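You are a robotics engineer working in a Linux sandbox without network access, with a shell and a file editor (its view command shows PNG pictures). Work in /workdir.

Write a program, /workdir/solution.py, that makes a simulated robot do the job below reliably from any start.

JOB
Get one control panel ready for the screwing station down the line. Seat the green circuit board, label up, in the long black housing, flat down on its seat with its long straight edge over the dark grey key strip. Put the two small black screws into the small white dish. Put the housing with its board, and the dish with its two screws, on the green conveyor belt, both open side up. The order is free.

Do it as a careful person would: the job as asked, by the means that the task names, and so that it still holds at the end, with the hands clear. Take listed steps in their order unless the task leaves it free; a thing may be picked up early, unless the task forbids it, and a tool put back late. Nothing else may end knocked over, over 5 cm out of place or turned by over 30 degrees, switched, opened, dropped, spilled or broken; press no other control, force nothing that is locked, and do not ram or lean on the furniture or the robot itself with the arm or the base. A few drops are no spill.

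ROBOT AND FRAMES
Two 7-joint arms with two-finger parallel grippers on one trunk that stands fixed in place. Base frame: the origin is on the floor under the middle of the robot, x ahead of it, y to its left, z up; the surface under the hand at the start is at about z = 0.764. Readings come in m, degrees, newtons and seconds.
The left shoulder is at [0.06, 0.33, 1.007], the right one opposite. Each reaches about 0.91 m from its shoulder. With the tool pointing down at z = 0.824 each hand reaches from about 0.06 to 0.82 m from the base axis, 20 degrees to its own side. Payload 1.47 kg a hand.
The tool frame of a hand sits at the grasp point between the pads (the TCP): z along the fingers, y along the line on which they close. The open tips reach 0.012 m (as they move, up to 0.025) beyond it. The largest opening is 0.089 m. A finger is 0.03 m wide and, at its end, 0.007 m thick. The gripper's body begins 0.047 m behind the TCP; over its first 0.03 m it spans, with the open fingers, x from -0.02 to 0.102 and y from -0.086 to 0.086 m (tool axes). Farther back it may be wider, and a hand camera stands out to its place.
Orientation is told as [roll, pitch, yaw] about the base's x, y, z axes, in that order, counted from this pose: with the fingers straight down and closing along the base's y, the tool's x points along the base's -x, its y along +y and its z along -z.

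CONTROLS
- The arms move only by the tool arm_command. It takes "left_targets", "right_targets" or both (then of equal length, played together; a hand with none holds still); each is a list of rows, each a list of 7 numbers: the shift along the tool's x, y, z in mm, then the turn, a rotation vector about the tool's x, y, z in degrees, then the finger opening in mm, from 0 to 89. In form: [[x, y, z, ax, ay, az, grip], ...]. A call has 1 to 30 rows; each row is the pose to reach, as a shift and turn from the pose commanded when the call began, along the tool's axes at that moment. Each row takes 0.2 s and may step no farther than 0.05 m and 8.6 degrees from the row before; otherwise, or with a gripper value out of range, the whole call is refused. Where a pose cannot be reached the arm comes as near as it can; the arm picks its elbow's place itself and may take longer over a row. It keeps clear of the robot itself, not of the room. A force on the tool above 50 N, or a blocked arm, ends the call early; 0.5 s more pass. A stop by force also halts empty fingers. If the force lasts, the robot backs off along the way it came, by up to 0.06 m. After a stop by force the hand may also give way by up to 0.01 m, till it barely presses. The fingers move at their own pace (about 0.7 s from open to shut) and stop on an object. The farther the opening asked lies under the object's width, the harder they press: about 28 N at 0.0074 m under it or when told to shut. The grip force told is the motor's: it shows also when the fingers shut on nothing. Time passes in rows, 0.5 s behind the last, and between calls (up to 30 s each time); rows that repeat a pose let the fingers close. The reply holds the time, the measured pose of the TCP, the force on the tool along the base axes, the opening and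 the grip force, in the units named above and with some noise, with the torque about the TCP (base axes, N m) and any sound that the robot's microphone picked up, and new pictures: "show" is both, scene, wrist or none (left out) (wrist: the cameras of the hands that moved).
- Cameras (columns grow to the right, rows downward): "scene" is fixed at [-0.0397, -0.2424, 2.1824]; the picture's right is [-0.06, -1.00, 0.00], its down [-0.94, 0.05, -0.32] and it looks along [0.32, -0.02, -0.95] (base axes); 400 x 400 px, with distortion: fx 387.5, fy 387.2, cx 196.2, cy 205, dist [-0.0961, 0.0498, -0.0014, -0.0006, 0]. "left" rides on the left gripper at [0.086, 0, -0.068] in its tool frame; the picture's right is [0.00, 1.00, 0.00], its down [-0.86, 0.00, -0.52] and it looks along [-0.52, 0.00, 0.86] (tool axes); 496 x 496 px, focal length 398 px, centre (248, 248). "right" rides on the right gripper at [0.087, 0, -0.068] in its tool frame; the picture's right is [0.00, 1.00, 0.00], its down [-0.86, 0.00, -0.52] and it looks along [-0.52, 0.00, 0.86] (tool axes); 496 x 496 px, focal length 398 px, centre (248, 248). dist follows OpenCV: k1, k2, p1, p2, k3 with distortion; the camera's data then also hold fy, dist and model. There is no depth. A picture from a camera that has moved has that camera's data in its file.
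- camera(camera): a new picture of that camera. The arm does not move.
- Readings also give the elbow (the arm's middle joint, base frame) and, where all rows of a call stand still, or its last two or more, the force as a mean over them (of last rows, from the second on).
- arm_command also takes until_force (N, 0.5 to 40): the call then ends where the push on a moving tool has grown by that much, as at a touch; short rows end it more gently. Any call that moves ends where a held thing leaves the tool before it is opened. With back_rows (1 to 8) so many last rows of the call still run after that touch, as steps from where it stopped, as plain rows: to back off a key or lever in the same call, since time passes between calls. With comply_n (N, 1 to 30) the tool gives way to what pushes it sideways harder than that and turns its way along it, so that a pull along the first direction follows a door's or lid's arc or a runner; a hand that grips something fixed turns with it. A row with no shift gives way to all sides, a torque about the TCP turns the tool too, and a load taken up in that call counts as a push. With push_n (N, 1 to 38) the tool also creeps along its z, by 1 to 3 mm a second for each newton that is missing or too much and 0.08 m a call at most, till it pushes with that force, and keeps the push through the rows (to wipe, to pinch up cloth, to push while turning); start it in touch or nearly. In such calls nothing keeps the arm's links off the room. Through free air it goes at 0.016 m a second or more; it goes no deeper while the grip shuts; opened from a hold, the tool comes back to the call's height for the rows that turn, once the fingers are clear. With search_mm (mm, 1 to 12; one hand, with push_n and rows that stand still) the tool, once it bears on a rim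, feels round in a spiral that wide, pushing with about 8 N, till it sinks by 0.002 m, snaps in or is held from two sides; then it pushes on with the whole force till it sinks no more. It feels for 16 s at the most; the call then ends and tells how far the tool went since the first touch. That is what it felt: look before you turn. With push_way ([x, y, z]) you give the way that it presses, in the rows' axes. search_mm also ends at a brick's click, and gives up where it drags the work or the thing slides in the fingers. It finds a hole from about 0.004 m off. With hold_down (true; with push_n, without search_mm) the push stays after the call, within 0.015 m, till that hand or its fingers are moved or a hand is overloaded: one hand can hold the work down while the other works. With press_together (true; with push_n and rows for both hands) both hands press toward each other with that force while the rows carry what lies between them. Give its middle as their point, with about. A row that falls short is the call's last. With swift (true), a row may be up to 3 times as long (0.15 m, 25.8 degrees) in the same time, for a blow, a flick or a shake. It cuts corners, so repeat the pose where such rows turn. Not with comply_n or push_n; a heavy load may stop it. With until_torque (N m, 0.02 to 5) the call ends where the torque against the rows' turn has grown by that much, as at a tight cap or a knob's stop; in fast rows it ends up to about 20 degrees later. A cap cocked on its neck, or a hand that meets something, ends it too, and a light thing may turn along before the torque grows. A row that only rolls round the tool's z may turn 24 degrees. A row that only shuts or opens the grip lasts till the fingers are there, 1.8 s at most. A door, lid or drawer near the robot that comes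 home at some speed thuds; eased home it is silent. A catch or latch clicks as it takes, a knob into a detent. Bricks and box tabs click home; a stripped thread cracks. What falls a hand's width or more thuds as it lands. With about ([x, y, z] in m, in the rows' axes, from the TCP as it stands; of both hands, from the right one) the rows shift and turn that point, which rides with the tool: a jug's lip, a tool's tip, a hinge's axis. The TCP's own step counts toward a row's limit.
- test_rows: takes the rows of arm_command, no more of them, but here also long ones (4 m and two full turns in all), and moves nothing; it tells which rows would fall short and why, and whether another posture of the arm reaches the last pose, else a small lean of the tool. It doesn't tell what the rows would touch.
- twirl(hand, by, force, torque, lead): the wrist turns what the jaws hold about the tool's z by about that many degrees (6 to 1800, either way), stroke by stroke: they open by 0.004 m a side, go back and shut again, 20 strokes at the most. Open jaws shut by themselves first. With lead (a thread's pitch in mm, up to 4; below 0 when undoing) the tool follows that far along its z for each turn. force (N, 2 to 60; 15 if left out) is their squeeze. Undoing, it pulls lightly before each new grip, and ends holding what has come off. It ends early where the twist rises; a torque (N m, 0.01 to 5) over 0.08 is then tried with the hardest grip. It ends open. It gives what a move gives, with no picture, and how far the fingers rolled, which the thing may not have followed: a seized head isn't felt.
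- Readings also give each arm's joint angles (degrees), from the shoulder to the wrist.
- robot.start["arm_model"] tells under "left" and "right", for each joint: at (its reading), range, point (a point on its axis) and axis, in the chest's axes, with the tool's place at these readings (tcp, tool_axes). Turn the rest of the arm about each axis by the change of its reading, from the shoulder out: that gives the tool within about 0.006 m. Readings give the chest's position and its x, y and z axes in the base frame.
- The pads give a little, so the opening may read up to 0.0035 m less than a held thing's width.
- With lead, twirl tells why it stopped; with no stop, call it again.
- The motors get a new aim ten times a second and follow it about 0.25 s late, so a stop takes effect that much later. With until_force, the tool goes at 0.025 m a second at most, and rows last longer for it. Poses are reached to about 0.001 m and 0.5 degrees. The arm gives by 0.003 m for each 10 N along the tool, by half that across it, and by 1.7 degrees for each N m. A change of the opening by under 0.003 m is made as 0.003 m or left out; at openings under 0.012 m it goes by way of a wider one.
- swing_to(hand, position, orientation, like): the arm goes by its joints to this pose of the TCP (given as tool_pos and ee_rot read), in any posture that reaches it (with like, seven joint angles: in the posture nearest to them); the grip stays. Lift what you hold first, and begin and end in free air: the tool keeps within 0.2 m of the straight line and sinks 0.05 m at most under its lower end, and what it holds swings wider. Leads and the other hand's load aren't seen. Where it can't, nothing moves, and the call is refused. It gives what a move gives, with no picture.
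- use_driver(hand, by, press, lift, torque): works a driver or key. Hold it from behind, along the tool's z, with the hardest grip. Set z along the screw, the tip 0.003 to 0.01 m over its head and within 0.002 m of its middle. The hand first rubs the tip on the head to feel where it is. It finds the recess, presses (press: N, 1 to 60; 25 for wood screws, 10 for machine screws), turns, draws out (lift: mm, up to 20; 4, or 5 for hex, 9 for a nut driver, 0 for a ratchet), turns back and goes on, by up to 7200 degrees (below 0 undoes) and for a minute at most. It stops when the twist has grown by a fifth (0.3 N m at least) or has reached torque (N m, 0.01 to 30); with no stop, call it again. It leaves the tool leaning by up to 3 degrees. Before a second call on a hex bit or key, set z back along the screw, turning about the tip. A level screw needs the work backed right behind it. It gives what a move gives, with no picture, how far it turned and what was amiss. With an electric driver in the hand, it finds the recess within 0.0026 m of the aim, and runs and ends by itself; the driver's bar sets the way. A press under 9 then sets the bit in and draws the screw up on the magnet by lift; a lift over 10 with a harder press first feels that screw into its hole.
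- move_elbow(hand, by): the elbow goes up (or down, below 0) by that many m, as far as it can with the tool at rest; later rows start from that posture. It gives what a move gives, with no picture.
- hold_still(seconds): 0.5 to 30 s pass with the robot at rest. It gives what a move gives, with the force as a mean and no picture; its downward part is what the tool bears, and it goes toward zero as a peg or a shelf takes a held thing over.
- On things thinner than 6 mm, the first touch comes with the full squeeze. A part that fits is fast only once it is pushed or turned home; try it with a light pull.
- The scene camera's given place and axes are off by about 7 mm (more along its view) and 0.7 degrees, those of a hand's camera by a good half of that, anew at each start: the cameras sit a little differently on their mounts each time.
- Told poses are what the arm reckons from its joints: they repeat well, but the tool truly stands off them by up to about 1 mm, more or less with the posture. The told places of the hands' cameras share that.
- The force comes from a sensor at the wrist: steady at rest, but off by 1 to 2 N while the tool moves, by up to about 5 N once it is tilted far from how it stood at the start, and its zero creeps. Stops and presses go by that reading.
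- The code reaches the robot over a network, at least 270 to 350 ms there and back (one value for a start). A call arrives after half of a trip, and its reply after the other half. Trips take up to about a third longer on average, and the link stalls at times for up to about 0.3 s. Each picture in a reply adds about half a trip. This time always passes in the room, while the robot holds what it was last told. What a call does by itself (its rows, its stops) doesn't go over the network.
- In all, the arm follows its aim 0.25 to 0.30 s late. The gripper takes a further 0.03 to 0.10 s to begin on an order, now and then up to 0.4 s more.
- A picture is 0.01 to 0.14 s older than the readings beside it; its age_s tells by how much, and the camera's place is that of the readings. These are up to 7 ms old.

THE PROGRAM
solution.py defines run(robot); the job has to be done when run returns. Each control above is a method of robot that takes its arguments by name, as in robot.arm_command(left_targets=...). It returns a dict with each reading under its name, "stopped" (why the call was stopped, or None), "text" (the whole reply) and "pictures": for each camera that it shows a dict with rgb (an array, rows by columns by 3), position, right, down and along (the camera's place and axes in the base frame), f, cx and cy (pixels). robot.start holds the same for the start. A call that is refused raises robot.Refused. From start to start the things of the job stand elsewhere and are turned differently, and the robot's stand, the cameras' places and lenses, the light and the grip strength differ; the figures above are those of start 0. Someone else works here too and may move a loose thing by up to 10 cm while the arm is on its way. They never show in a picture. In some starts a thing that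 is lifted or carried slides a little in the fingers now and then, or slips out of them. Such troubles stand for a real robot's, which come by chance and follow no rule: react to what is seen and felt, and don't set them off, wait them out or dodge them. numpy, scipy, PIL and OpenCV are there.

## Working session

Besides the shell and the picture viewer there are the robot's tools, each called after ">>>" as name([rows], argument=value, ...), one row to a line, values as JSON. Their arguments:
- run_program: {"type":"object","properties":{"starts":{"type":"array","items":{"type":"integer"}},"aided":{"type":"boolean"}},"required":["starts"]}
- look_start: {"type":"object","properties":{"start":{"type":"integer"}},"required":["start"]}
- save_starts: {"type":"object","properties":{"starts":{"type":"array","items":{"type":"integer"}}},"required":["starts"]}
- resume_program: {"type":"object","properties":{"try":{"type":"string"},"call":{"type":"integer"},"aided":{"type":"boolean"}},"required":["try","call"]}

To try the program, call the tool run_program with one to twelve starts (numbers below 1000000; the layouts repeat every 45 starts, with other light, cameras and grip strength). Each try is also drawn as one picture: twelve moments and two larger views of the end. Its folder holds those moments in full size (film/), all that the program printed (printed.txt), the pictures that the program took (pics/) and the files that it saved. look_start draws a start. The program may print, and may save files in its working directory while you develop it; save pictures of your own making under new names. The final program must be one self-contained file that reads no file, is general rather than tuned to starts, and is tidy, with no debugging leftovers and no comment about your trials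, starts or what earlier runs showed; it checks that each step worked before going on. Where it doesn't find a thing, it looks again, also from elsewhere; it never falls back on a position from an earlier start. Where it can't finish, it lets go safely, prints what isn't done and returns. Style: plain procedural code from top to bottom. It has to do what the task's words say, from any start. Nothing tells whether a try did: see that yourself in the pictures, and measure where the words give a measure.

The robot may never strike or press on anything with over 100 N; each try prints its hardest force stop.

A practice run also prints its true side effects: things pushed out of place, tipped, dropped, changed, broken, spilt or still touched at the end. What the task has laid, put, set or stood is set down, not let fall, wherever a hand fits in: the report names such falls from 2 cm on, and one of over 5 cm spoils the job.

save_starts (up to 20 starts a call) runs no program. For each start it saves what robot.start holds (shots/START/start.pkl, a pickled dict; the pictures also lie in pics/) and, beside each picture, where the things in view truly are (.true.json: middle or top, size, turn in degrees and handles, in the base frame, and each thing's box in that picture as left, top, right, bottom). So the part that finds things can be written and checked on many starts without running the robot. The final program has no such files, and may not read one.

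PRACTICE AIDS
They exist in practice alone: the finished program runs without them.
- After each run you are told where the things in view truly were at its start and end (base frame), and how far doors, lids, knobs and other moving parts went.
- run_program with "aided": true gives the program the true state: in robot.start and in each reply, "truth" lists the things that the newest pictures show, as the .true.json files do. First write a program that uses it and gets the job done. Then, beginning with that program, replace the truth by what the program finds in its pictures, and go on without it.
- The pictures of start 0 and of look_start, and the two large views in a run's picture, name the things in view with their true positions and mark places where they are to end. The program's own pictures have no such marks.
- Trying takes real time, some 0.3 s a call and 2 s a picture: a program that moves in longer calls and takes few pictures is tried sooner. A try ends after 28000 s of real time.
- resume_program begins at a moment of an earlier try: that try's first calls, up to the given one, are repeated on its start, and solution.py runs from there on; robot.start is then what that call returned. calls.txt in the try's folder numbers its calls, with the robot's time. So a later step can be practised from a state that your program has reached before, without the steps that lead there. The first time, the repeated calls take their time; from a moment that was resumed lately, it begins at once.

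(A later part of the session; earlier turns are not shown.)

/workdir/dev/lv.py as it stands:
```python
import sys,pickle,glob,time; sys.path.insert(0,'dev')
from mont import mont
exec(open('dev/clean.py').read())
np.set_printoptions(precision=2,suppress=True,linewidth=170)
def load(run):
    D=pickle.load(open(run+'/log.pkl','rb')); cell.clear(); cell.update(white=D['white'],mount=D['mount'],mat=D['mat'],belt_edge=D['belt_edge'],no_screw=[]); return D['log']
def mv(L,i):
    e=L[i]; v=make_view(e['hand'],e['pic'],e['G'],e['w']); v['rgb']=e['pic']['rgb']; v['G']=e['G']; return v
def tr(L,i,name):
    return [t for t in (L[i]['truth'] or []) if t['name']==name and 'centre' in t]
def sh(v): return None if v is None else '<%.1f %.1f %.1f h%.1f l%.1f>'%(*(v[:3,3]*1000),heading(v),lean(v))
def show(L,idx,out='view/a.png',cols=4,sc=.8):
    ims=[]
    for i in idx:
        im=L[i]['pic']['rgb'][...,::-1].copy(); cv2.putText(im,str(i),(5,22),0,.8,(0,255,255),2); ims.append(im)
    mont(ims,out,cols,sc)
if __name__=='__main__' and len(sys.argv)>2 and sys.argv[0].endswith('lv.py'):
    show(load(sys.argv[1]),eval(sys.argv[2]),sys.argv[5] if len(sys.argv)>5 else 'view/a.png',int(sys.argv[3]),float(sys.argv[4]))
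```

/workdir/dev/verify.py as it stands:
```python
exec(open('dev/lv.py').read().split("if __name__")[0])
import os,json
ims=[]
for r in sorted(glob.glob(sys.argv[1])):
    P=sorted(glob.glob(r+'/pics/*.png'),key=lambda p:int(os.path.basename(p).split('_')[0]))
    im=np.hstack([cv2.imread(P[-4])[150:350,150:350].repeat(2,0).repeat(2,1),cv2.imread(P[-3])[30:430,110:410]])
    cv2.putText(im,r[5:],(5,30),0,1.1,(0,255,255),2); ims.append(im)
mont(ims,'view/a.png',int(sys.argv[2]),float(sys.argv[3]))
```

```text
truly, at the start (base frame, m): circuit board middle [0.495, 0.138, 0.765], turned -78.0 degrees; board seat top [0.471, -0.248, 0.772], turned -90.0 degrees; screw dish top [0.617, -0.137, 0.762], turned 134.0 degrees; small black screw middle [0.498, -0.077, 0.762], turned 91.0 degrees; panel housing middle [0.469, -0.249, 0.775], turned -90.0 degrees; conveyor belt middle [0.335, -0.786, 0.728], turned -90.0 degrees; screw dish middle [0.617, -0.137, 0.769], turned 134.0 degrees; silicone key strip middle [0.49, -0.249, 0.767], turned -90.0 degrees; screwdriver bit middle [0.516, -0.478, 0.771], turned to -0.0 degrees (shut 0.0, open 360.0); torque ring middle [0.549, -0.478, 0.771], turned to -0.0 degrees (shut -90.0, open 90.0); screwdriver trigger middle [0.608, -0.48, 0.795], turned to -0.0 degrees (shut 0.0, open 9.0); electric screwdriver middle [0.643, -0.478, 0.771], turned -90.0 degrees; lot card middle [0.466, 0.3, 0.761], turned -90.0 degrees; silicone key strip middle [0.587, 0.267, 0.768], turned -2.0 degrees
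truly, at the end (base frame, m): circuit board middle [0.33, -0.712, 0.781], turned -90.0 degrees; board seat top [0.33, -0.713, 0.776], turned -90.0 degrees; screw dish top [0.458, -0.644, 0.766], turned 90.0 degrees; panel housing middle [0.328, -0.714, 0.779], turned -90.0 degrees; conveyor belt middle [0.335, -0.786, 0.728], turned -90.0 degrees; screw dish middle [0.458, -0.644, 0.773], turned 90.0 degrees; silicone key strip middle [0.349, -0.714, 0.771], turned -90.0 degrees; screwdriver bit middle [0.516, -0.478, 0.771], turned to -0.0 degrees (shut 0.0, open 360.0); lot card middle [0.466, 0.3, 0.761], turned -90.0 degrees; torque ring middle [0.549, -0.478, 0.771], turned to -0.0 degrees (shut -90.0, open 90.0); screwdriver trigger middle [0.608, -0.48, 0.795], turned to -0.0 degrees (shut 0.0, open 9.0); silicone key strip middle [0.593, 0.333, 0.768], turned -3.0 degrees; silicone key strip middle [0.589, 0.311, 0.768], turned -3.0 degrees; key strip tray middle [0.59, 0.3, 0.771], turned -92.0 degrees; silicone key strip middle [0.593, 0.289, 0.768], turned -1.0 degrees; electric screwdriver middle [0.643, -0.478, 0.771], turned -90.0 degrees
truly, parts that move: screwdriver bit turns from 0 (shut) to 360 (open) degrees: -0 at the start, -0 to -0 on the way, -0 at the end; torque ring turns from -90 (shut) to 90 (open) degrees: -0 at the start, -0 to -0 on the way, -0 at the end; screwdriver trigger turns from 0 (shut) to 9 (open) degrees: -0 at the start, -0 to -0 on the way, -0 at the end; direction switch slides from -5 (shut) to 5 (open) mm: 5 at the start, 5 to 5 on the way, 5 at the end; tester power switch turns from -12 (shut) to 12 (open) degrees: -12 at the start, -12 to -12 on the way, -12 at the end; test button slides from 0 (shut) to 4 (open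) mm: -0 at the start, -0 to -0 on the way, -0 at the end; counter reset button slides from 0 (shut) to 4 (open) mm: -0 at the start, -0 to -0 on the way, -0 at the end; screwdriver speed dial turns from -45 (shut) to 45 (open) degrees: 45 at the start, 45 to 45 on the way, 45 at the end
Setback: the fingers did not get hold of the screw
The panel and its screws are on the belt.

start 1034: the program ran to its end; ended at 426 s after 219 calls; force stops 0; side effects: none; picture: runs/029_start1034/film.png
truly, at the start (base frame, m): circuit board middle [0.636, 0.183, 0.765], turned -3.0 degrees; board seat top [0.521, -0.248, 0.772], turned -90.0 degrees; small black screw middle [0.625, -0.141, 0.762], turned 164.0 degrees; screw dish top [0.616, -0.281, 0.762], turned 172.0 degrees; small black screw middle [0.496, -0.077, 0.762], turned -32.0 degrees; panel housing middle [0.519, -0.249, 0.775], turned -90.0 degrees; conveyor belt middle [0.385, -0.786, 0.728], turned -90.0 degrees; screw dish middle [0.616, -0.281, 0.769], turned 172.0 degrees; screwdriver bit middle [0.566, -0.478, 0.771], turned to -0.0 degrees (shut 0.0, open 360.0); torque ring middle [0.599, -0.478, 0.771], turned to -0.0 degrees (shut -90.0, open 90.0); screwdriver trigger middle [0.658, -0.48, 0.795], turned to -0.0 degrees (shut 0.0, open 9.0); silicone key strip middle [0.54, -0.249, 0.767], turned -90.0 degrees; electric screwdriver middle [0.693, -0.478, 0.771], turned -90.0 degrees; broad dust brush middle [0.761, -0.04, 0.768], turned 92.0 degrees; silicone key strip middle [0.637, 0.267, 0.768], turned -2.0 degrees; lot card middle [0.516, 0.3, 0.761], turned -90.0 degrees
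truly, at the end (base frame, m): circuit board middle [0.377, -0.719, 0.781], turned -91.0 degrees; board seat top [0.377, -0.719, 0.776], turned -90.0 degrees; screw dish top [0.506, -0.649, 0.766], turned 90.0 degrees; panel housing middle [0.375, -0.72, 0.779], turned -90.0 degrees; conveyor belt middle [0.385, -0.786, 0.728], turned -90.0 degrees; screw dish middle [0.506, -0.649, 0.773], turned 90.0 degrees; screwdriver bit middle [0.566, -0.478, 0.771], turned to -0.0 degrees (shut 0.0, open 360.0); lot card middle [0.516, 0.3, 0.761], turned -90.0 degrees; torque ring middle [0.599, -0.478, 0.771], turned to -0.0 degrees (shut -90.0, open 90.0); screwdriver trigger middle [0.658, -0.48, 0.795], turned to -0.0 degrees (shut 0.0, open 9.0); silicone key strip middle [0.643, 0.333, 0.768], turned -3.0 degrees; silicone key strip middle [0.639, 0.311, 0.768], turned -3.0 degrees; key strip tray middle [0.64, 0.3, 0.771], turned -92.0 degrees; silicone key strip middle [0.643, 0.289, 0.768], turned -1.0 degrees; silicone key strip middle [0.637, 0.267, 0.768], turned -2.0 degrees; electric screwdriver middle [0.693, -0.478, 0.771], turned -90.0 degrees
truly, parts that move: screwdriver bit turns from 0 (shut) to 360 (open) degrees: -0 at the start, -0 to -0 on the way, -0 at the end; torque ring turns from -90 (shut) to 90 (open) degrees: -0 at the start, -0 to -0 on the way, -0 at the end; screwdriver trigger turns from 0 (shut) to 9 (open) degrees: -0 at the start, -0 to -0 on the way, -0 at the end; direction switch slides from -5 (shut) to 5 (open) mm: 5 at the start, 5 to 5 on the way, 5 at the end; test button slides from 0 (shut) to 4 (open) mm: -0 at the start, -0 to -0 on the way, -0 at the end; tester power switch turns from -12 (shut) to 12 (open) degrees: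 -12 at the start, -12 to -12 on the way, -12 at the end; tester lid turns from 0 (shut) to 100 (open) degrees: -0 at the start, -0 to -0 on the way, -0 at the end; screwdriver speed dial turns from -45 (shut) to 45 (open) degrees: 45 at the start, 45 to 45 on the way, 45 at the end
Setback: a screw is not where it was
Setback: the right hand was stopped in row 11 (right hand): the held thing left the tool; the commanded pose is now the measured one
The panel and its screws are on the belt.
```

```bash
cd /workdir && python dev/verify.py 'runs/029*' 4 0.5
```

```text
(no output)
```

View /workdir/view/a.png

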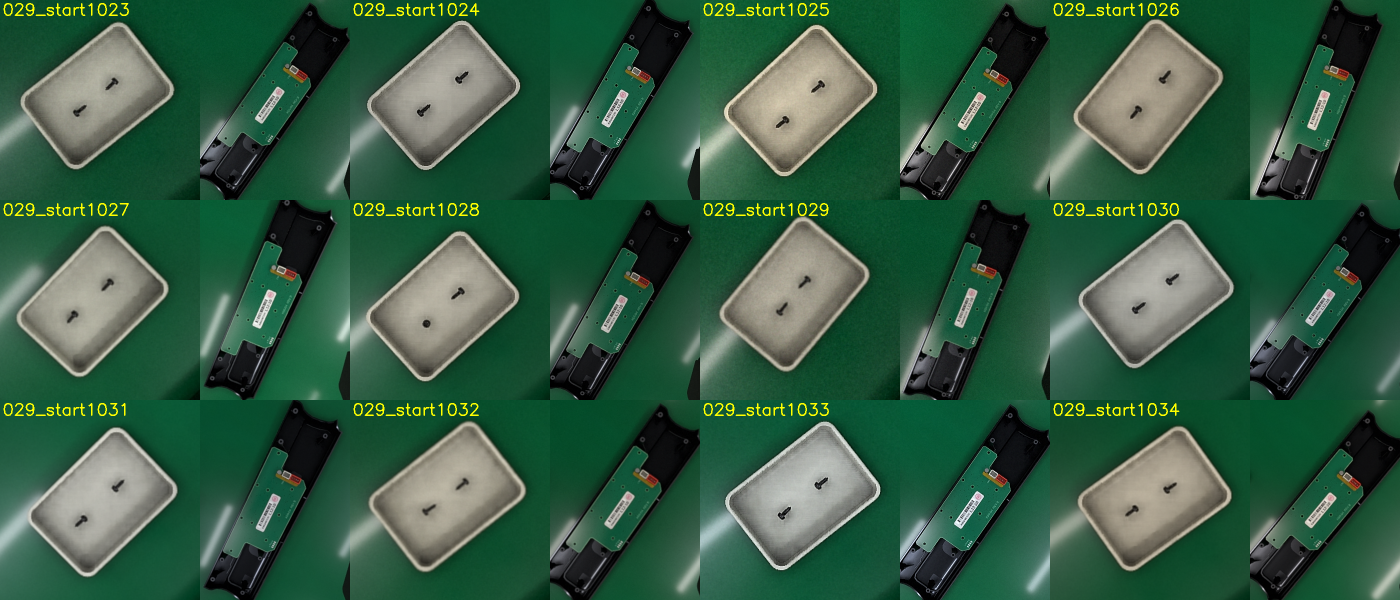

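>>> run_program(starts=[1035,1036,1037,1038,1039,1040,1041,1042,1043,1044,1045])

```text
start 1035: the program ran to its end; ended at 330 s after 164 calls; force stops 0; side effects: none; picture: runs/030_start1035/film.png
truly, at the start (base frame, m): circuit board middle [0.426, 0.106, 0.765], turned -37.0 degrees; board seat top [0.421, -0.248, 0.772], turned -90.0 degrees; small black screw middle [0.394, -0.05, 0.762], turned -176.0 degrees; screw dish top [0.537, -0.048, 0.762], turned 100.0 degrees; small black screw middle [0.534, -0.23, 0.762], turned 147.0 degrees; panel housing middle [0.419, -0.249, 0.775], turned -90.0 degrees; conveyor belt middle [0.285, -0.786, 0.728], turned -90.0 degrees; screw dish middle [0.537, -0.048, 0.769], turned 100.0 degrees; screwdriver trigger middle [0.558, -0.48, 0.795], turned to -0.0 degrees (shut 0.0, open 9.0); screwdriver bit middle [0.466, -0.478, 0.771], turned to -0.0 degrees (shut 0.0, open 360.0); torque ring middle [0.499, -0.478, 0.771], turned to -0.0 degrees (shut -90.0, open 90.0); silicone key strip middle [0.44, -0.249, 0.767], turned -90.0 degrees; electric screwdriver middle [0.593, -0.478, 0.771], turned -90.0 degrees; direction switch middle [0.665, -0.484, 0.791], slid to 0.005 (shut -0.005, open 0.005); broad dust brush middle [0.661, -0.04, 0.768], turned 92.0 degrees; silicone key strip middle [0.537, 0.267, 0.768], turned -2.0 degrees
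truly, at the end (base frame, m): circuit board middle [0.291, -0.711, 0.781], turned -90.0 degrees; board seat top [0.291, -0.711, 0.776], turned -90.0 degrees; small black screw middle [0.421, -0.627, 0.77], turned -176.0 degrees; screw dish top [0.42, -0.64, 0.766], turned 90.0 degrees; panel housing middle [0.289, -0.712, 0.779], turned -90.0 degrees; conveyor belt middle [0.285, -0.786, 0.728], turned -90.0 degrees; screw dish middle [0.42, -0.64, 0.773], turned 90.0 degrees; screwdriver bit middle [0.466, -0.478, 0.771], turned to -0.0 degrees (shut 0.0, open 360.0); torque ring middle [0.499, -0.478, 0.771], turned to -0.0 degrees (shut -90.0, open 90.0); lot card middle [0.416, 0.3, 0.761], turned -90.0 degrees; silicone key strip middle [0.311, -0.712, 0.771], turned -90.0 degrees; screwdriver trigger middle [0.558, -0.48, 0.795], turned to -0.0 degrees (shut 0.0, open 9.0); silicone key strip middle [0.543, 0.333, 0.768], turned -3.0 degrees; silicone key strip middle [0.539, 0.311, 0.768], turned -3.0 degrees; electric screwdriver middle [0.593, -0.478, 0.771], turned -90.0 degrees; key strip tray middle [0.54, 0.3, 0.771], turned -92.0 degrees
truly, parts that move: screwdriver trigger turns from 0 (shut) to 9 (open) degrees: -0 at the start, -0 to -0 on the way, -0 at the end; screwdriver bit turns from 0 (shut) to 360 (open) degrees: -0 at the start, -0 to -0 on the way, -0 at the end; torque ring turns from -90 (shut) to 90 (open) degrees: -0 at the start, -0 to -0 on the way, -0 at the end; direction switch slides from -5 (shut) to 5 (open) mm: 5 at the start, 5 to 5 on the way, 5 at the end; tester power switch turns from -12 (shut) to 12 (open) degrees: -12 at the start, -12 to -12 on the way, -12 at the end; test button slides from 0 (shut) to 4 (open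) mm: -0 at the start, -0 to -0 on the way, -0 at the end; counter reset button slides from 0 (shut) to 4 (open) mm: -0 at the start, -0 to -0 on the way, -0 at the end; screwdriver speed dial turns from -45 (shut) to 45 (open) degrees: 45 at the start, 45 to 45 on the way, 45 at the end
Setback: the fingers did not get hold of the board
The panel and its screws are on the belt.

start 1036: the program ran to its end; ended at 267 s after 136 calls; force stops 0; side effects: none; picture: runs/030_start1036/film.png
truly, at the start (base frame, m): circuit board middle [0.552, 0.001, 0.765], turned -65.0 degrees; board seat top [0.421, -0.248, 0.772], turned -90.0 degrees; small black screw middle [0.641, -0.325, 0.762], turned -161.0 degrees; screw dish top [0.513, -0.345, 0.762], turned 111.0 degrees; small black screw middle [0.537, -0.26, 0.762], turned 106.0 degrees; panel housing middle [0.419, -0.249, 0.775], turned -90.0 degrees; conveyor belt middle [0.285, -0.786, 0.728], turned -90.0 degrees; screw dish middle [0.513, -0.345, 0.769], turned 111.0 degrees; screwdriver bit middle [0.466, -0.478, 0.771], turned to -0.0 degrees (shut 0.0, open 360.0); screwdriver trigger middle [0.558, -0.48, 0.795], turned to -0.0 degrees (shut 0.0, open 9.0); torque ring middle [0.499, -0.478, 0.771], turned to -0.0 degrees (shut -90.0, open 90.0); electric screwdriver middle [0.593, -0.478, 0.771], turned -90.0 degrees; silicone key strip middle [0.44, -0.249, 0.767], turned -90.0 degrees; direction switch middle [0.665, -0.485, 0.791], slid to 0.005 (shut -0.005, open 0.005); broad dust brush middle [0.661, -0.04, 0.768], turned 92.0 degrees; screwdriver cord middle [0.774, -0.194, 0.757]
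truly, at the end (base frame, m): circuit board middle [0.281, -0.713, 0.781], turned -90.0 degrees; board seat top [0.281, -0.713, 0.776], turned -90.0 degrees; small black screw middle [0.409, -0.656, 0.77], turned -176.0 degrees; screw dish top [0.41, -0.643, 0.766], turned 90.0 degrees; small black screw middle [0.409, -0.631, 0.77], turned 20.0 degrees; panel housing middle [0.279, -0.714, 0.779], turned -90.0 degrees; conveyor belt middle [0.285, -0.786, 0.728], turned -90.0 degrees; screw dish middle [0.41, -0.643, 0.773], turned 90.0 degrees; screwdriver bit middle [0.466, -0.478, 0.771], turned to -0.0 degrees (shut 0.0, open 360.0); torque ring middle [0.499, -0.478, 0.771], turned to -0.0 degrees (shut -90.0, open 90.0); lot card middle [0.416, 0.3, 0.761], turned -90.0 degrees; silicone key strip middle [0.301, -0.714, 0.771], turned -90.0 degrees; screwdriver trigger middle [0.558, -0.48, 0.795], turned to -0.0 degrees (shut 0.0, open 9.0); silicone key strip middle [0.543, 0.333, 0.768], turned -3.0 degrees; silicone key strip middle [0.539, 0.311, 0.768], turned -3.0 degrees; electric screwdriver middle [0.593, -0.478, 0.771], turned -90.0 degrees
truly, parts that move: screwdriver bit turns from 0 (shut) to 360 (open) degrees: -0 at the start, -0 to -0 on the way, -0 at the end; screwdriver trigger turns from 0 (shut) to 9 (open) degrees: -0 at the start, -0 to -0 on the way, -0 at the end; torque ring turns from -90 (shut) to 90 (open) degrees: -0 at the start, -0 to -0 on the way, -0 at the end; direction switch slides from -5 (shut) to 5 (open) mm: 5 at the start, 5 to 5 on the way, 5 at the end; tester power switch turns from -12 (shut) to 12 (open) degrees: -12 at the start, -12 to -12 on the way, -12 at the end; test button slides from 0 (shut) to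 4 (open) mm: -0 at the start, -0 to -0 on the way, -0 at the end; screwdriver speed dial turns from -45 (shut) to 45 (open) degrees: 45 at the start, 45 to 45 on the way, 45 at the end; supply power switch turns from -12 (shut) to 12 (open) degrees: 12 at the start, 12 to 12 on the way, 12 at the end
The panel and its screws are on the belt.

start 1037: the program ran to its end; ended at 529 s after 252 calls; force stops 0; side effects: none; picture: runs/030_start1037/film.png
truly, at the start (base frame, m): circuit board middle [0.585, 0.177, 0.765], turned 22.0 degrees; board seat top [0.371, -0.248, 0.772], turned -90.0 degrees; small black screw middle [0.544, -0.099, 0.762], turned -107.0 degrees; screw dish top [0.572, -0.394, 0.762], turned -149.0 degrees; small black screw middle [0.426, -0.346, 0.762], turned 25.0 degrees; panel housing middle [0.369, -0.249, 0.775], turned -90.0 degrees; conveyor belt middle [0.235, -0.786, 0.728], turned -90.0 degrees; screw dish middle [0.572, -0.394, 0.769], turned -149.0 degrees; screwdriver bit middle [0.416, -0.478, 0.771], turned to -0.0 degrees (shut 0.0, open 360.0); torque ring middle [0.449, -0.478, 0.771], turned to -0.0 degrees (shut -90.0, open 90.0); screwdriver trigger middle [0.508, -0.48, 0.795], turned to -0.0 degrees (shut 0.0, open 9.0); electric screwdriver middle [0.543, -0.478, 0.771], turned -90.0 degrees; silicone key strip middle [0.39, -0.249, 0.767], turned -90.0 degrees; broad dust brush middle [0.611, -0.04, 0.768], turned 92.0 degrees; direction switch middle [0.615, -0.484, 0.791], slid to 0.005 (shut -0.005, open 0.005); tester power switch middle [0.751, 0.107, 0.808], turned to -12.0 degrees (shut -12.0, open 12.0)
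truly, at the end (base frame, m): circuit board middle [0.234, -0.713, 0.781], turned -90.0 degrees; board seat top [0.235, -0.712, 0.776], turned -90.0 degrees; small black screw middle [0.36, -0.653, 0.77], turned -26.0 degrees; screw dish top [0.361, -0.64, 0.766], turned -90.0 degrees; small black screw middle [0.36, -0.624, 0.77], turned 174.0 degrees; panel housing middle [0.233, -0.713, 0.779], turned -90.0 degrees; conveyor belt middle [0.235, -0.786, 0.728], turned -90.0 degrees; screw dish middle [0.361, -0.64, 0.773], turned -90.0 degrees; screwdriver bit middle [0.416, -0.478, 0.771], turned to -0.0 degrees (shut 0.0, open 360.0); torque ring middle [0.449, -0.478, 0.771], turned to -0.0 degrees (shut -90.0, open 90.0); screwdriver trigger middle [0.508, -0.48, 0.795], turned to -0.0 degrees (shut 0.0, open 9.0); lot card middle [0.366, 0.3, 0.761], turned -90.0 degrees; silicone key strip middle [0.493, 0.333, 0.768], turned -3.0 degrees; silicone key strip middle [0.489, 0.311, 0.768], turned -3.0 degrees; electric screwdriver middle [0.543, -0.478, 0.771], turned -90.0 degrees; key strip tray middle [0.49, 0.3, 0.771], turned -92.0 degrees
truly, parts that move: screwdriver bit turns from 0 (shut) to 360 (open) degrees: -0 at the start, -0 to -0 on the way, -0 at the end; torque ring turns from -90 (shut) to 90 (open) degrees: -0 at the start, -0 to -0 on the way, -0 at the end; screwdriver trigger turns from 0 (shut) to 9 (open) degrees: -0 at the start, -0 to -0 on the way, -0 at the end; direction switch slides from -5 (shut) to 5 (open) mm: 5 at the start, 5 to 5 on the way, 5 at the end; tester power switch turns from -12 (shut) to 12 (open) degrees: -12 at the start, -12 to -12 on the way, -12 at the end; test button slides from 0 (shut) to 4 (open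) mm: -0 at the start, -0 to -0 on the way, -0 at the end; tester lid turns from 0 (shut) to 100 (open) degrees: -0 at the start, -0 to -0 on the way, -0 at the end; counter reset button slides from 0 (shut) to 4 (open) mm: -0 at the start, -0 to -0 on the way, -0 at the end
Setback: the fingers did not get hold of the board
Setback: the right hand was stopped in row 6 (right hand): the held thing left the tool; the commanded pose is now the measured one
Setback: the right hand was stopped in row 7 (right hand): the held thing left the tool; the commanded pose is now the measured one
The panel and its screws are on the belt.

start 1038: the program ran to its end; ended at 267 s after 138 calls; force stops 0; side effects: none; picture: runs/030_start1038/film.png
truly, at the start (base frame, m): circuit board middle [0.467, 0.034, 0.765], turned 31.0 degrees; board seat top [0.421, -0.248, 0.772], turned -90.0 degrees; screw dish top [0.526, -0.361, 0.762], turned -44.0 degrees; panel housing middle [0.419, -0.249, 0.775], turned -90.0 degrees; conveyor belt middle [0.285, -0.786, 0.728], turned -90.0 degrees; screw dish middle [0.526, -0.361, 0.769], turned -44.0 degrees; screwdriver bit middle [0.466, -0.478, 0.771], turned to -0.0 degrees (shut 0.0, open 360.0); torque ring middle [0.499, -0.478, 0.771], turned to -0.0 degrees (shut -90.0, open 90.0); screwdriver trigger middle [0.558, -0.48, 0.795], turned to -0.0 degrees (shut 0.0, open 9.0); silicone key strip middle [0.44, -0.249, 0.767], turned -90.0 degrees; electric screwdriver middle [0.593, -0.478, 0.771], turned -90.0 degrees; direction switch middle [0.665, -0.484, 0.791], slid to 0.005 (shut -0.005, open 0.005); broad dust brush middle [0.661, -0.04, 0.768], turned 92.0 degrees
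truly, at the end (base frame, m): circuit board middle [0.279, -0.709, 0.781], turned -90.0 degrees; board seat top [0.28, -0.71, 0.776], turned -90.0 degrees; small black screw middle [0.408, -0.624, 0.77], turned 23.0 degrees; screw dish top [0.408, -0.64, 0.766], turned -90.0 degrees; panel housing middle [0.278, -0.711, 0.779], turned -90.0 degrees; conveyor belt middle [0.285, -0.786, 0.728], turned -90.0 degrees; screw dish middle [0.408, -0.64, 0.773], turned -90.0 degrees; screwdriver bit middle [0.466, -0.478, 0.771], turned to -0.0 degrees (shut 0.0, open 360.0); torque ring middle [0.499, -0.478, 0.771], turned to -0.0 degrees (shut -90.0, open 90.0); lot card middle [0.416, 0.3, 0.761], turned -90.0 degrees; silicone key strip middle [0.299, -0.711, 0.771], turned -90.0 degrees; screwdriver trigger middle [0.558, -0.48, 0.795], turned to -0.0 degrees (shut 0.0, open 9.0); silicone key strip middle [0.543, 0.333, 0.768], turned -3.0 degrees; silicone key strip middle [0.539, 0.311, 0.768], turned -3.0 degrees; electric screwdriver middle [0.593, -0.478, 0.771], turned -90.0 degrees; key strip tray middle [0.54, 0.3, 0.771], turned -92.0 degrees
truly, parts that move: screwdriver bit turns from 0 (shut) to 360 (open) degrees: -0 at the start, -0 to -0 on the way, -0 at the end; torque ring turns from -90 (shut) to 90 (open) degrees: -0 at the start, -0 to -0 on the way, -0 at the end; screwdriver trigger turns from 0 (shut) to 9 (open) degrees: -0 at the start, -0 to -0 on the way, -0 at the end; direction switch slides from -5 (shut) to 5 (open) mm: 5 at the start, 5 to 5 on the way, 5 at the end; tester power switch turns from -12 (shut) to 12 (open) degrees: -12 at the start, -12 to -12 on the way, -12 at the end; test button slides from 0 (shut) to 4 (open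) mm: -0 at the start, -0 to -0 on the way, -0 at the end; tester lid turns from 0 (shut) to 100 (open) degrees: -0 at the start, -0 to -0 on the way, -0 at the end; screwdriver speed dial turns from -45 (shut) to 45 (open) degrees: 45 at the start, 45 to 45 on the way, 45 at the end
The panel and its screws are on the belt.

start 1039: the program ran to its end; ended at 269 s after 136 calls; force stops 0; side effects: none; picture: runs/030_start1039/film.png
truly, at the start (base frame, m): circuit board middle [0.449, -0.034, 0.765], turned 26.0 degrees; board seat top [0.371, -0.248, 0.772], turned -90.0 degrees; small black screw middle [0.427, -0.274, 0.762], turned -179.0 degrees; screw dish top [0.509, -0.189, 0.762], turned 81.0 degrees; small black screw middle [0.485, -0.308, 0.762], turned -87.0 degrees; panel housing middle [0.369, -0.249, 0.775], turned -90.0 degrees; conveyor belt middle [0.235, -0.786, 0.728], turned -90.0 degrees; screw dish middle [0.509, -0.189, 0.769], turned 81.0 degrees; screwdriver bit middle [0.416, -0.478, 0.771], turned to -0.0 degrees (shut 0.0, open 360.0); torque ring middle [0.449, -0.478, 0.771], turned to -0.0 degrees (shut -90.0, open 90.0); silicone key strip middle [0.39, -0.249, 0.767], turned -90.0 degrees; screwdriver trigger middle [0.508, -0.48, 0.795], turned to -0.0 degrees (shut 0.0, open 9.0); broad dust brush middle [0.611, -0.04, 0.768], turned 92.0 degrees; electric screwdriver middle [0.543, -0.478, 0.771], turned -90.0 degrees; direction switch middle [0.615, -0.484, 0.791], slid to 0.005 (shut -0.005, open 0.005)
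truly, at the end (base frame, m): circuit board middle [0.233, -0.707, 0.781], turned -90.0 degrees; board seat top [0.233, -0.708, 0.776], turned -90.0 degrees; small black screw middle [0.363, -0.621, 0.77], turned 180.0 degrees; screw dish top [0.363, -0.638, 0.766], turned 90.0 degrees; small black screw middle [0.363, -0.655, 0.77], turned -23.0 degrees; panel housing middle [0.231, -0.709, 0.779], turned -90.0 degrees; conveyor belt middle [0.235, -0.786, 0.728], turned -90.0 degrees; screw dish middle [0.363, -0.638, 0.773], turned 90.0 degrees; screwdriver bit middle [0.416, -0.478, 0.771], turned to -0.0 degrees (shut 0.0, open 360.0); torque ring middle [0.449, -0.478, 0.771], turned to -0.0 degrees (shut -90.0, open 90.0); screwdriver trigger middle [0.508, -0.48, 0.795], turned to -0.0 degrees (shut 0.0, open 9.0); lot card middle [0.366, 0.3, 0.761], turned -90.0 degrees; silicone key strip middle [0.493, 0.333, 0.768], turned -3.0 degrees; silicone key strip middle [0.252, -0.708, 0.771], turned -90.0 degrees; silicone key strip middle [0.489, 0.311, 0.768], turned -3.0 degrees; electric screwdriver middle [0.543, -0.478, 0.771], turned -90.0 degrees
truly, parts that move: screwdriver bit turns from 0 (shut) to 360 (open) degrees: -0 at the start, -0 to -0 on the way, -0 at the end; torque ring turns from -90 (shut) to 90 (open) degrees: -0 at the start, -0 to -0 on the way, -0 at the end; screwdriver trigger turns from 0 (shut) to 9 (open) degrees: -0 at the start, -0 to -0 on the way, -0 at the end; direction switch slides from -5 (shut) to 5 (open) mm: 5 at the start, 5 to 5 on the way, 5 at the end; tester power switch turns from -12 (shut) to 12 (open) degrees: -12 at the start, -12 to -12 on the way, -12 at the end; test button slides from 0 (shut)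 to 4 (open) mm: -0 at the start, -0 to -0 on the way, -0 at the end; tester lid turns from 0 (shut) to 100 (open) degrees: -0 at the start, -0 to -0 on the way, -0 at the end; screwdriver speed dial turns from -45 (shut) to 45 (open) degrees: 45 at the start, 45 to 45 on the way, 45 at the end
The panel and its screws are on the belt.

start 1040: the program ran to its end; ended at 334 s after 165 calls; force stops 0; side effects: none; picture: runs/030_start1040/film.png
truly, at the start (base frame, m): circuit board middle [0.603, -0.015, 0.765], turned 118.0 degrees; board seat top [0.471, -0.248, 0.772], turned -90.0 degrees; small black screw middle [0.487, -0.091, 0.762], turned 76.0 degrees; screw dish top [0.614, -0.258, 0.762], turned -58.0 degrees; panel housing middle [0.469, -0.249, 0.775], turned -90.0 degrees; conveyor belt middle [0.335, -0.786, 0.728], turned -90.0 degrees; screw dish middle [0.614, -0.258, 0.769], turned -58.0 degrees; screwdriver bit middle [0.516, -0.478, 0.771], turned to -0.0 degrees (shut 0.0, open 360.0); silicone key strip middle [0.49, -0.249, 0.767], turned -90.0 degrees; torque ring middle [0.549, -0.478, 0.771], turned to -0.0 degrees (shut -90.0, open 90.0); broad dust brush middle [0.711, -0.04, 0.768], turned 92.0 degrees; screwdriver trigger middle [0.608, -0.48, 0.795], turned to -0.0 degrees (shut 0.0, open 9.0); silicone key strip middle [0.587, 0.267, 0.768], turned -2.0 degrees; lot card middle [0.466, 0.3, 0.761], turned -90.0 degrees; silicone key strip middle [0.593, 0.289, 0.768], turned -1.0 degrees
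truly, at the end (base frame, m): circuit board middle [0.334, -0.713, 0.781], turned -90.0 degrees; board seat top [0.333, -0.714, 0.776], turned -90.0 degrees; small black screw middle [0.463, -0.655, 0.77], turned -8.0 degrees; screw dish top [0.461, -0.642, 0.766], turned -90.0 degrees; panel housing middle [0.331, -0.715, 0.779], turned -90.0 degrees; conveyor belt middle [0.335, -0.786, 0.728], turned -90.0 degrees; screw dish middle [0.461, -0.642, 0.773], turned -90.0 degrees; silicone key strip middle [0.353, -0.715, 0.771], turned -90.0 degrees; screwdriver bit middle [0.516, -0.478, 0.771], turned to -0.0 degrees (shut 0.0, open 360.0); lot card middle [0.466, 0.3, 0.761], turned -90.0 degrees; torque ring middle [0.549, -0.478, 0.771], turned to -0.0 degrees (shut -90.0, open 90.0); screwdriver trigger middle [0.608, -0.48, 0.795], turned to -0.0 degrees (shut 0.0, open 9.0); silicone key strip middle [0.593, 0.333, 0.768], turned -3.0 degrees; silicone key strip middle [0.589, 0.311, 0.768], turned -3.0 degrees; key strip tray middle [0.59, 0.3, 0.771], turned -92.0 degrees; silicone key strip middle [0.593, 0.289, 0.768], turned -1.0 degrees
truly, parts that move: screwdriver bit turns from 0 (shut) to 360 (open) degrees: -0 at the start, -0 to -0 on the way, -0 at the end; torque ring turns from -90 (shut) to 90 (open) degrees: -0 at the start, -0 to -0 on the way, -0 at the end; screwdriver trigger turns from 0 (shut) to 9 (open) degrees: -0 at the start, -0 to -0 on the way, -0 at the end; tester power switch turns from -12 (shut) to 12 (open) degrees: -12 at the start, -12 to -12 on the way, -12 at the end; test button slides from 0 (shut) to 4 (open) mm: -0 at the start, -0 to -0 on the way, -0 at the end; direction switch slides from -5 (shut) to 5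 (open) mm: 5 at the start, 5 to 5 on the way, 5 at the end; screwdriver speed dial turns from -45 (shut) to 45 (open) degrees: 45 at the start, 45 to 45 on the way, 45 at the end; supply power switch turns from -12 (shut) to 12 (open) degrees: 12 at the start, 12 to 12 on the way, 12 at the end
Setback: the fingers did not get hold of the board
The panel and its screws are on the belt.

start 1041: the program ran to its end; ended at 339 s after 163 calls; force stops 0; side effects: none; picture: runs/030_start1041/film.png
truly, at the start (base frame, m): circuit board middle [0.491, -0.018, 0.765], turned 87.0 degrees; board seat top [0.471, -0.298, 0.772], turned -90.0 degrees; screw dish top [0.638, -0.122, 0.762], turned 88.0 degrees; panel housing middle [0.469, -0.299, 0.775], turned -90.0 degrees; conveyor belt middle [0.335, -0.836, 0.728], turned -90.0 degrees; screw dish middle [0.638, -0.122, 0.769], turned 88.0 degrees; silicone key strip middle [0.49, -0.299, 0.767], turned -90.0 degrees; broad dust brush middle [0.711, -0.09, 0.768], turned 92.0 degrees; screwdriver bit middle [0.516, -0.528, 0.771], turned to -0.0 degrees (shut 0.0, open 360.0); torque ring middle [0.549, -0.528, 0.771], turned to -0.0 degrees (shut -90.0, open 90.0); screwdriver trigger middle [0.608, -0.53, 0.795], turned to -0.0 degrees (shut 0.0, open 9.0); lot card middle [0.466, 0.25, 0.761], turned -90.0 degrees; key strip tray middle [0.59, 0.25, 0.771], turned -92.0 degrees; electric screwdriver middle [0.643, -0.528, 0.771], turned -90.0 degrees
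truly, at the end (base frame, m): circuit board middle [0.338, -0.768, 0.781], turned -91.0 degrees; panel housing middle [0.335, -0.769, 0.779], turned -90.0 degrees; conveyor belt middle [0.335, -0.836, 0.728], turned -90.0 degrees; screw dish middle [0.467, -0.698, 0.773], turned 90.0 degrees; screwdriver bit middle [0.516, -0.528, 0.771], turned to -0.0 degrees (shut 0.0, open 360.0); torque ring middle [0.549, -0.528, 0.771], turned to -0.0 degrees (shut -90.0, open 90.0); silicone key strip middle [0.357, -0.769, 0.771], turned -90.0 degrees; screwdriver trigger middle [0.608, -0.53, 0.795], turned to -0.0 degrees (shut 0.0, open 9.0); lot card middle [0.466, 0.25, 0.761], turned -90.0 degrees; electric screwdriver middle [0.643, -0.528, 0.771], turned -90.0 degrees; silicone key strip middle [0.593, 0.283, 0.768], turned -3.0 degrees; silicone key strip middle [0.589, 0.261, 0.768], turned -3.0 degrees; inspection stamp middle [0.5, 0.685, 0.792], turned 0.0 degrees; key strip tray middle [0.59, 0.25, 0.771], turned -92.0 degrees; silicone key strip middle [0.593, 0.239, 0.768], turned -1.0 degrees; silicone key strip middle [0.587, 0.217, 0.768], turned -2.0 degrees
truly, parts that move: screwdriver bit turns from 0 (shut) to 360 (open) degrees: -0 at the start, -0 to -0 on the way, -0 at the end; torque ring turns from -90 (shut) to 90 (open) degrees: -0 at the start, -0 to -0 on the way, -0 at the end; screwdriver trigger turns from 0 (shut) to 9 (open) degrees: -0 at the start, -0 to -0 on the way, -0 at the end; direction switch slides from -5 (shut) to 5 (open) mm: 5 at the start, 5 to 5 on the way, 5 at the end; test button slides from 0 (shut) to 4 (open) mm: -0 at the start, -0 to -0 on the way, -0 at the end; tester power switch turns from -12 (shut)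 to 12 (open) degrees: -12 at the start, -12 to -12 on the way, -12 at the end; tester lid turns from 0 (shut) to 100 (open) degrees: -0 at the start, -0 to -0 on the way, -0 at the end; screwdriver speed dial turns from -45 (shut) to 45 (open) degrees: 45 at the start, 45 to 45 on the way, 45 at the end
Setback: a screw is not where it was
The panel and its screws are on the belt.

start 1042: the program ran to its end; ended at 402 s after 196 calls; force stops 0; side effects: none; picture: runs/030_start1042/film.png
truly, at the start (base frame, m): circuit board middle [0.45, -0.04, 0.765], turned 151.0 degrees; board seat top [0.421, -0.248, 0.772], turned -90.0 degrees; small black screw middle [0.484, -0.126, 0.762], turned 170.0 degrees; screw dish top [0.622, -0.333, 0.762], turned -117.0 degrees; panel housing middle [0.419, -0.249, 0.775], turned -90.0 degrees; conveyor belt middle [0.285, -0.786, 0.728], turned -90.0 degrees; screw dish middle [0.622, -0.333, 0.769], turned -117.0 degrees; screwdriver bit middle [0.466, -0.478, 0.771], turned to -0.0 degrees (shut 0.0, open 360.0); torque ring middle [0.499, -0.478, 0.771], turned to -0.0 degrees (shut -90.0, open 90.0); screwdriver trigger middle [0.558, -0.48, 0.795], turned to -0.0 degrees (shut 0.0, open 9.0); electric screwdriver middle [0.593, -0.478, 0.771], turned -90.0 degrees; direction switch middle [0.665, -0.484, 0.791], slid to 0.005 (shut -0.005, open 0.005); silicone key strip middle [0.44, -0.249, 0.767], turned -90.0 degrees; broad dust brush middle [0.661, -0.04, 0.768], turned 92.0 degrees
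truly, at the end (base frame, m): circuit board middle [0.286, -0.714, 0.781], turned -90.0 degrees; board seat top [0.285, -0.714, 0.776], turned -90.0 degrees; small black screw middle [0.412, -0.662, 0.77], turned 155.0 degrees; small black screw middle [0.412, -0.628, 0.77], turned 180.0 degrees; panel housing middle [0.283, -0.715, 0.779], turned -90.0 degrees; conveyor belt middle [0.285, -0.786, 0.728], turned -90.0 degrees; screw dish middle [0.412, -0.644, 0.773], turned -90.0 degrees; screwdriver bit middle [0.466, -0.478, 0.771], turned to -0.0 degrees (shut 0.0, open 360.0); torque ring middle [0.499, -0.478, 0.771], turned to -0.0 degrees (shut -90.0, open 90.0); lot card middle [0.416, 0.3, 0.761], turned -90.0 degrees; silicone key strip middle [0.305, -0.715, 0.771], turned -90.0 degrees; screwdriver trigger middle [0.558, -0.48, 0.795], turned to -0.0 degrees (shut 0.0, open 9.0); silicone key strip middle [0.543, 0.333, 0.768], turned -3.0 degrees; silicone key strip middle [0.539, 0.311, 0.768], turned -3.0 degrees; key strip tray middle [0.54, 0.3, 0.771], turned -92.0 degrees; electric screwdriver middle [0.593, -0.478, 0.771], turned -90.0 degrees
truly, parts that move: screwdriver bit turns from 0 (shut) to 360 (open) degrees: -0 at the start, -0 to -0 on the way, -0 at the end; torque ring turns from -90 (shut) to 90 (open) degrees: -0 at the start, -0 to -0 on the way, -0 at the end; screwdriver trigger turns from 0 (shut) to 9 (open) degrees: -0 at the start, -0 to -0 on the way, -0 at the end; direction switch slides from -5 (shut) to 5 (open) mm: 5 at the start, 5 to 5 on the way, 5 at the end; tester power switch turns from -12 (shut) to 12 (open) degrees: -12 at the start, -12 to -12 on the way, -12 at the end; test button slides from 0 (shut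) to 4 (open) mm: -0 at the start, -0 to -0 on the way, -0 at the end; tester lid turns from 0 (shut) to 100 (open) degrees: -0 at the start, -0 to -0 on the way, -0 at the end; screwdriver speed dial turns from -45 (shut) to 45 (open) degrees: 45 at the start, 45 to 45 on the way, 45 at the end
Setback: a screw is not where it was
Setback: the screw slipped out of the fingers
The panel and its screws are on the belt.

start 1043: the program ran to its end; ended at 338 s after 167 calls; force stops 0; side effects: none; picture: runs/030_start1043/film.png
truly, at the start (base frame, m): circuit board middle [0.476, 0.013, 0.765], turned 24.0 degrees; board seat top [0.421, -0.248, 0.772], turned -90.0 degrees; screw dish top [0.572, -0.315, 0.762], turned -89.0 degrees; panel housing middle [0.419, -0.249, 0.775], turned -90.0 degrees; conveyor belt middle [0.285, -0.786, 0.728], turned -90.0 degrees; screw dish middle [0.572, -0.315, 0.769], turned -89.0 degrees; silicone key strip middle [0.44, -0.249, 0.767], turned -90.0 degrees; broad dust brush middle [0.661, -0.04, 0.768], turned 92.0 degrees; screwdriver bit middle [0.466, -0.478, 0.771], turned to -0.0 degrees (shut 0.0, open 360.0); torque ring middle [0.499, -0.478, 0.771], turned to -0.0 degrees (shut -90.0, open 90.0); screwdriver trigger middle [0.558, -0.48, 0.795], turned to -0.0 degrees (shut 0.0, open 9.0); electric screwdriver middle [0.593, -0.478, 0.771], turned -90.0 degrees; direction switch middle [0.665, -0.484, 0.791], slid to 0.005 (shut -0.005, open 0.005); silicone key strip middle [0.537, 0.267, 0.768], turned -2.0 degrees; screwdriver cord middle [0.774, -0.194, 0.757]; tester power switch middle [0.801, 0.107, 0.808], turned to -12.0 degrees (shut -12.0, open 12.0)
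truly, at the end (base frame, m): circuit board middle [0.28, -0.72, 0.781], turned -89.0 degrees; board seat top [0.279, -0.719, 0.776], turned -90.0 degrees; screw dish top [0.407, -0.648, 0.766], turned -90.0 degrees; small black screw middle [0.407, -0.63, 0.77], turned 146.0 degrees; panel housing middle [0.277, -0.72, 0.779], turned -90.0 degrees; conveyor belt middle [0.285, -0.786, 0.728], turned -90.0 degrees; screw dish middle [0.407, -0.648, 0.773], turned -90.0 degrees; screwdriver bit middle [0.466, -0.478, 0.771], turned to -0.0 degrees (shut 0.0, open 360.0); torque ring middle [0.499, -0.478, 0.771], turned to -0.0 degrees (shut -90.0, open 90.0); lot card middle [0.416, 0.3, 0.761], turned -90.0 degrees; screwdriver trigger middle [0.558, -0.48, 0.795], turned to -0.0 degrees (shut 0.0, open 9.0); silicone key strip middle [0.298, -0.72, 0.771], turned -90.0 degrees; silicone key strip middle [0.543, 0.333, 0.768], turned -3.0 degrees; silicone key strip middle [0.539, 0.311, 0.768], turned -3.0 degrees; electric screwdriver middle [0.593, -0.478, 0.771], turned -90.0 degrees; key strip tray middle [0.54, 0.3, 0.771], turned -92.0 degrees
truly, parts that move: screwdriver bit turns from 0 (shut) to 360 (open) degrees: -0 at the start, -0 to -0 on the way, -0 at the end; torque ring turns from -90 (shut) to 90 (open) degrees: -0 at the start, -0 to -0 on the way, -0 at the end; screwdriver trigger turns from 0 (shut) to 9 (open) degrees: -0 at the start, -0 to -0 on the way, -0 at the end; direction switch slides from -5 (shut) to 5 (open) mm: 5 at the start, 5 to 5 on the way, 5 at the end; tester power switch turns from -12 (shut) to 12 (open) degrees: -12 at the start, -12 to -12 on the way, -12 at the end; counter reset button slides from 0 (shut)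 to 4 (open) mm: -0 at the start, -0 to -0 on the way, -0 at the end; tester lid turns from 0 (shut) to 100 (open) degrees: -0 at the start, -0 to -0 on the way, -0 at the end; screwdriver speed dial turns from -45 (shut) to 45 (open) degrees: 45 at the start, 45 to 45 on the way, 45 at the end
Setback: the right hand was stopped in row 8 (right hand): the held thing left the tool; the commanded pose is now the measured one
The panel and its screws are on the belt.

start 1044: the program ran to its end; ended at 377 s after 193 calls; force stops 0; side effects: none; picture: runs/030_start1044/film.png
truly, at the start (base frame, m): circuit board middle [0.601, 0.164, 0.765], turned -25.0 degrees; board seat top [0.471, -0.248, 0.772], turned -90.0 degrees; small black screw middle [0.514, -0.099, 0.762], turned 172.0 degrees; screw dish top [0.636, -0.329, 0.762], turned -11.0 degrees; panel housing middle [0.469, -0.249, 0.775], turned -90.0 degrees; conveyor belt middle [0.335, -0.786, 0.728], turned -90.0 degrees; screw dish middle [0.636, -0.329, 0.769], turned -11.0 degrees; screwdriver bit middle [0.516, -0.478, 0.771], turned to -0.0 degrees (shut 0.0, open 360.0); broad dust brush middle [0.711, -0.04, 0.768], turned 92.0 degrees; torque ring middle [0.549, -0.478, 0.771], turned to -0.0 degrees (shut -90.0, open 90.0); silicone key strip middle [0.49, -0.249, 0.767], turned -90.0 degrees; silicone key strip middle [0.587, 0.267, 0.768], turned -2.0 degrees; screwdriver trigger middle [0.608, -0.48, 0.795], turned to -0.0 degrees (shut 0.0, open 9.0); lot card middle [0.466, 0.3, 0.761], turned -90.0 degrees; silicone key strip middle [0.593, 0.289, 0.768], turned -1.0 degrees; key strip tray middle [0.59, 0.3, 0.771], turned -92.0 degrees
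truly, at the end (base frame, m): circuit board middle [0.337, -0.718, 0.781], turned -90.0 degrees; board seat top [0.338, -0.717, 0.776], turned -90.0 degrees; screw dish top [0.466, -0.646, 0.766], turned -90.0 degrees; panel housing middle [0.336, -0.718, 0.779], turned -90.0 degrees; conveyor belt middle [0.335, -0.786, 0.728], turned -90.0 degrees; screw dish middle [0.466, -0.646, 0.773], turned -90.0 degrees; screwdriver bit middle [0.516, -0.478, 0.771], turned to -0.0 degrees (shut 0.0, open 360.0); lot card middle [0.466, 0.3, 0.761], turned -90.0 degrees; torque ring middle [0.549, -0.478, 0.771], turned to -0.0 degrees (shut -90.0, open 90.0); screwdriver trigger middle [0.608, -0.48, 0.795], turned to -0.0 degrees (shut 0.0, open 9.0); silicone key strip middle [0.593, 0.333, 0.768], turned -3.0 degrees; silicone key strip middle [0.589, 0.311, 0.768], turned -3.0 degrees; key strip tray middle [0.59, 0.3, 0.771], turned -92.0 degrees; silicone key strip middle [0.593, 0.289, 0.768], turned -1.0 degrees; electric screwdriver middle [0.643, -0.478, 0.771], turned -90.0 degrees; silicone key strip middle [0.587, 0.267, 0.768], turned -2.0 degrees
truly, parts that move: screwdriver bit turns from 0 (shut) to 360 (open) degrees: -0 at the start, -0 to -0 on the way, -0 at the end; torque ring turns from -90 (shut) to 90 (open) degrees: -0 at the start, -0 to -0 on the way, -0 at the end; screwdriver trigger turns from 0 (shut) to 9 (open) degrees: -0 at the start, -0 to -0 on the way, -0 at the end; tester power switch turns from -12 (shut) to 12 (open) degrees: -12 at the start, -12 to -12 on the way, -12 at the end; test button slides from 0 (shut) to 4 (open) mm: -0 at the start, -0 to -0 on the way, -0 at the end; direction switch slides from -5 (shut) to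 5 (open) mm: 5 at the start, 5 to 5 on the way, 5 at the end; tester lid turns from 0 (shut) to 100 (open) degrees: -0 at the start, -0 to -0 on the way, -0 at the end; screwdriver speed dial turns from -45 (shut) to 45 (open) degrees: 45 at the start, 45 to 45 on the way, 45 at the end
Setback: the right hand was stopped in row 6 (right hand): the held thing left the tool; the commanded pose is now the measured one
The panel and its screws are on the belt.

start 1045: the program ran to its end; ended at 283 s after 138 calls; force stops 0; side effects: none; picture: runs/030_start1045/film.png
truly, at the start (base frame, m): circuit board middle [0.49, 0.028, 0.765], turned -137.0 degrees; board seat top [0.421, -0.248, 0.772], turned -90.0 degrees; small black screw middle [0.512, -0.257, 0.762], turned 1.0 degrees; screw dish top [0.519, -0.391, 0.762], turned -29.0 degrees; small black screw middle [0.615, -0.102, 0.762], turned -7.0 degrees; panel housing middle [0.419, -0.249, 0.775], turned -90.0 degrees; conveyor belt middle [0.285, -0.786, 0.728], turned -90.0 degrees; screw dish middle [0.519, -0.391, 0.769], turned -29.0 degrees; broad dust brush middle [0.661, -0.04, 0.768], turned 92.0 degrees; screwdriver bit middle [0.466, -0.478, 0.771], turned to -0.0 degrees (shut 0.0, open 360.0); silicone key strip middle [0.44, -0.249, 0.767], turned -90.0 degrees; torque ring middle [0.499, -0.478, 0.771], turned to -0.0 degrees (shut -90.0, open 90.0); screwdriver trigger middle [0.558, -0.48, 0.795], turned to -0.0 degrees (shut 0.0, open 9.0); electric screwdriver middle [0.593, -0.478, 0.771], turned -90.0 degrees; silicone key strip middle [0.537, 0.267, 0.768], turned -2.0 degrees; direction switch middle [0.665, -0.484, 0.791], slid to 0.005 (shut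 -0.005, open 0.005)
truly, at the end (base frame, m): circuit board middle [0.276, -0.709, 0.781], turned -90.0 degrees; board seat top [0.276, -0.709, 0.776], turned -90.0 degrees; small black screw middle [0.404, -0.622, 0.77], turned -159.0 degrees; screw dish top [0.403, -0.637, 0.766], turned -90.0 degrees; small black screw middle [0.404, -0.65, 0.77], turned 156.0 degrees; panel housing middle [0.275, -0.71, 0.779], turned -90.0 degrees; conveyor belt middle [0.285, -0.786, 0.728], turned -90.0 degrees; screw dish middle [0.403, -0.637, 0.773], turned -90.0 degrees; screwdriver bit middle [0.466, -0.478, 0.771], turned to -0.0 degrees (shut 0.0, open 360.0); torque ring middle [0.499, -0.478, 0.771], turned to -0.0 degrees (shut -90.0, open 90.0); lot card middle [0.416, 0.3, 0.761], turned -90.0 degrees; silicone key strip middle [0.296, -0.71, 0.771], turned -90.0 degrees; screwdriver trigger middle [0.558, -0.48, 0.795], turned to -0.0 degrees (shut 0.0, open 9.0); silicone key strip middle [0.543, 0.333, 0.768], turned -3.0 degrees; silicone key strip middle [0.539, 0.311, 0.768], turned -3.0 degrees; electric screwdriver middle [0.593, -0.478, 0.771], turned -90.0 degrees
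truly, parts that move: screwdriver bit turns from 0 (shut) to 360 (open) degrees: -0 at the start, -0 to -0 on the way, -0 at the end; torque ring turns from -90 (shut) to 90 (open) degrees: -0 at the start, -0 to -0 on the way, -0 at the end; screwdriver trigger turns from 0 (shut) to 9 (open) degrees: -0 at the start, -0 to -0 on the way, -0 at the end; direction switch slides from -5 (shut) to 5 (open) mm: 5 at the start, 5 to 5 on the way, 5 at the end; tester power switch turns from -12 (shut) to 12 (open) degrees: -12 at the start, -12 to -12 on the way, -12 at the end; test button slides from 0 (shut) to 4 (open) mm: -0 at the start, -0 to -0 on the way, -0 at the end; counter reset button slides from 0 (shut) to 4 (open) mm: -0 at the start, -0 to -0 on the way, -0 at the end; screwdriver speed dial turns from -45 (shut) to 45 (open) degrees: 45 at the start, 45 to 45 on the way, 45 at the end
The panel and its screws are on the belt.
```

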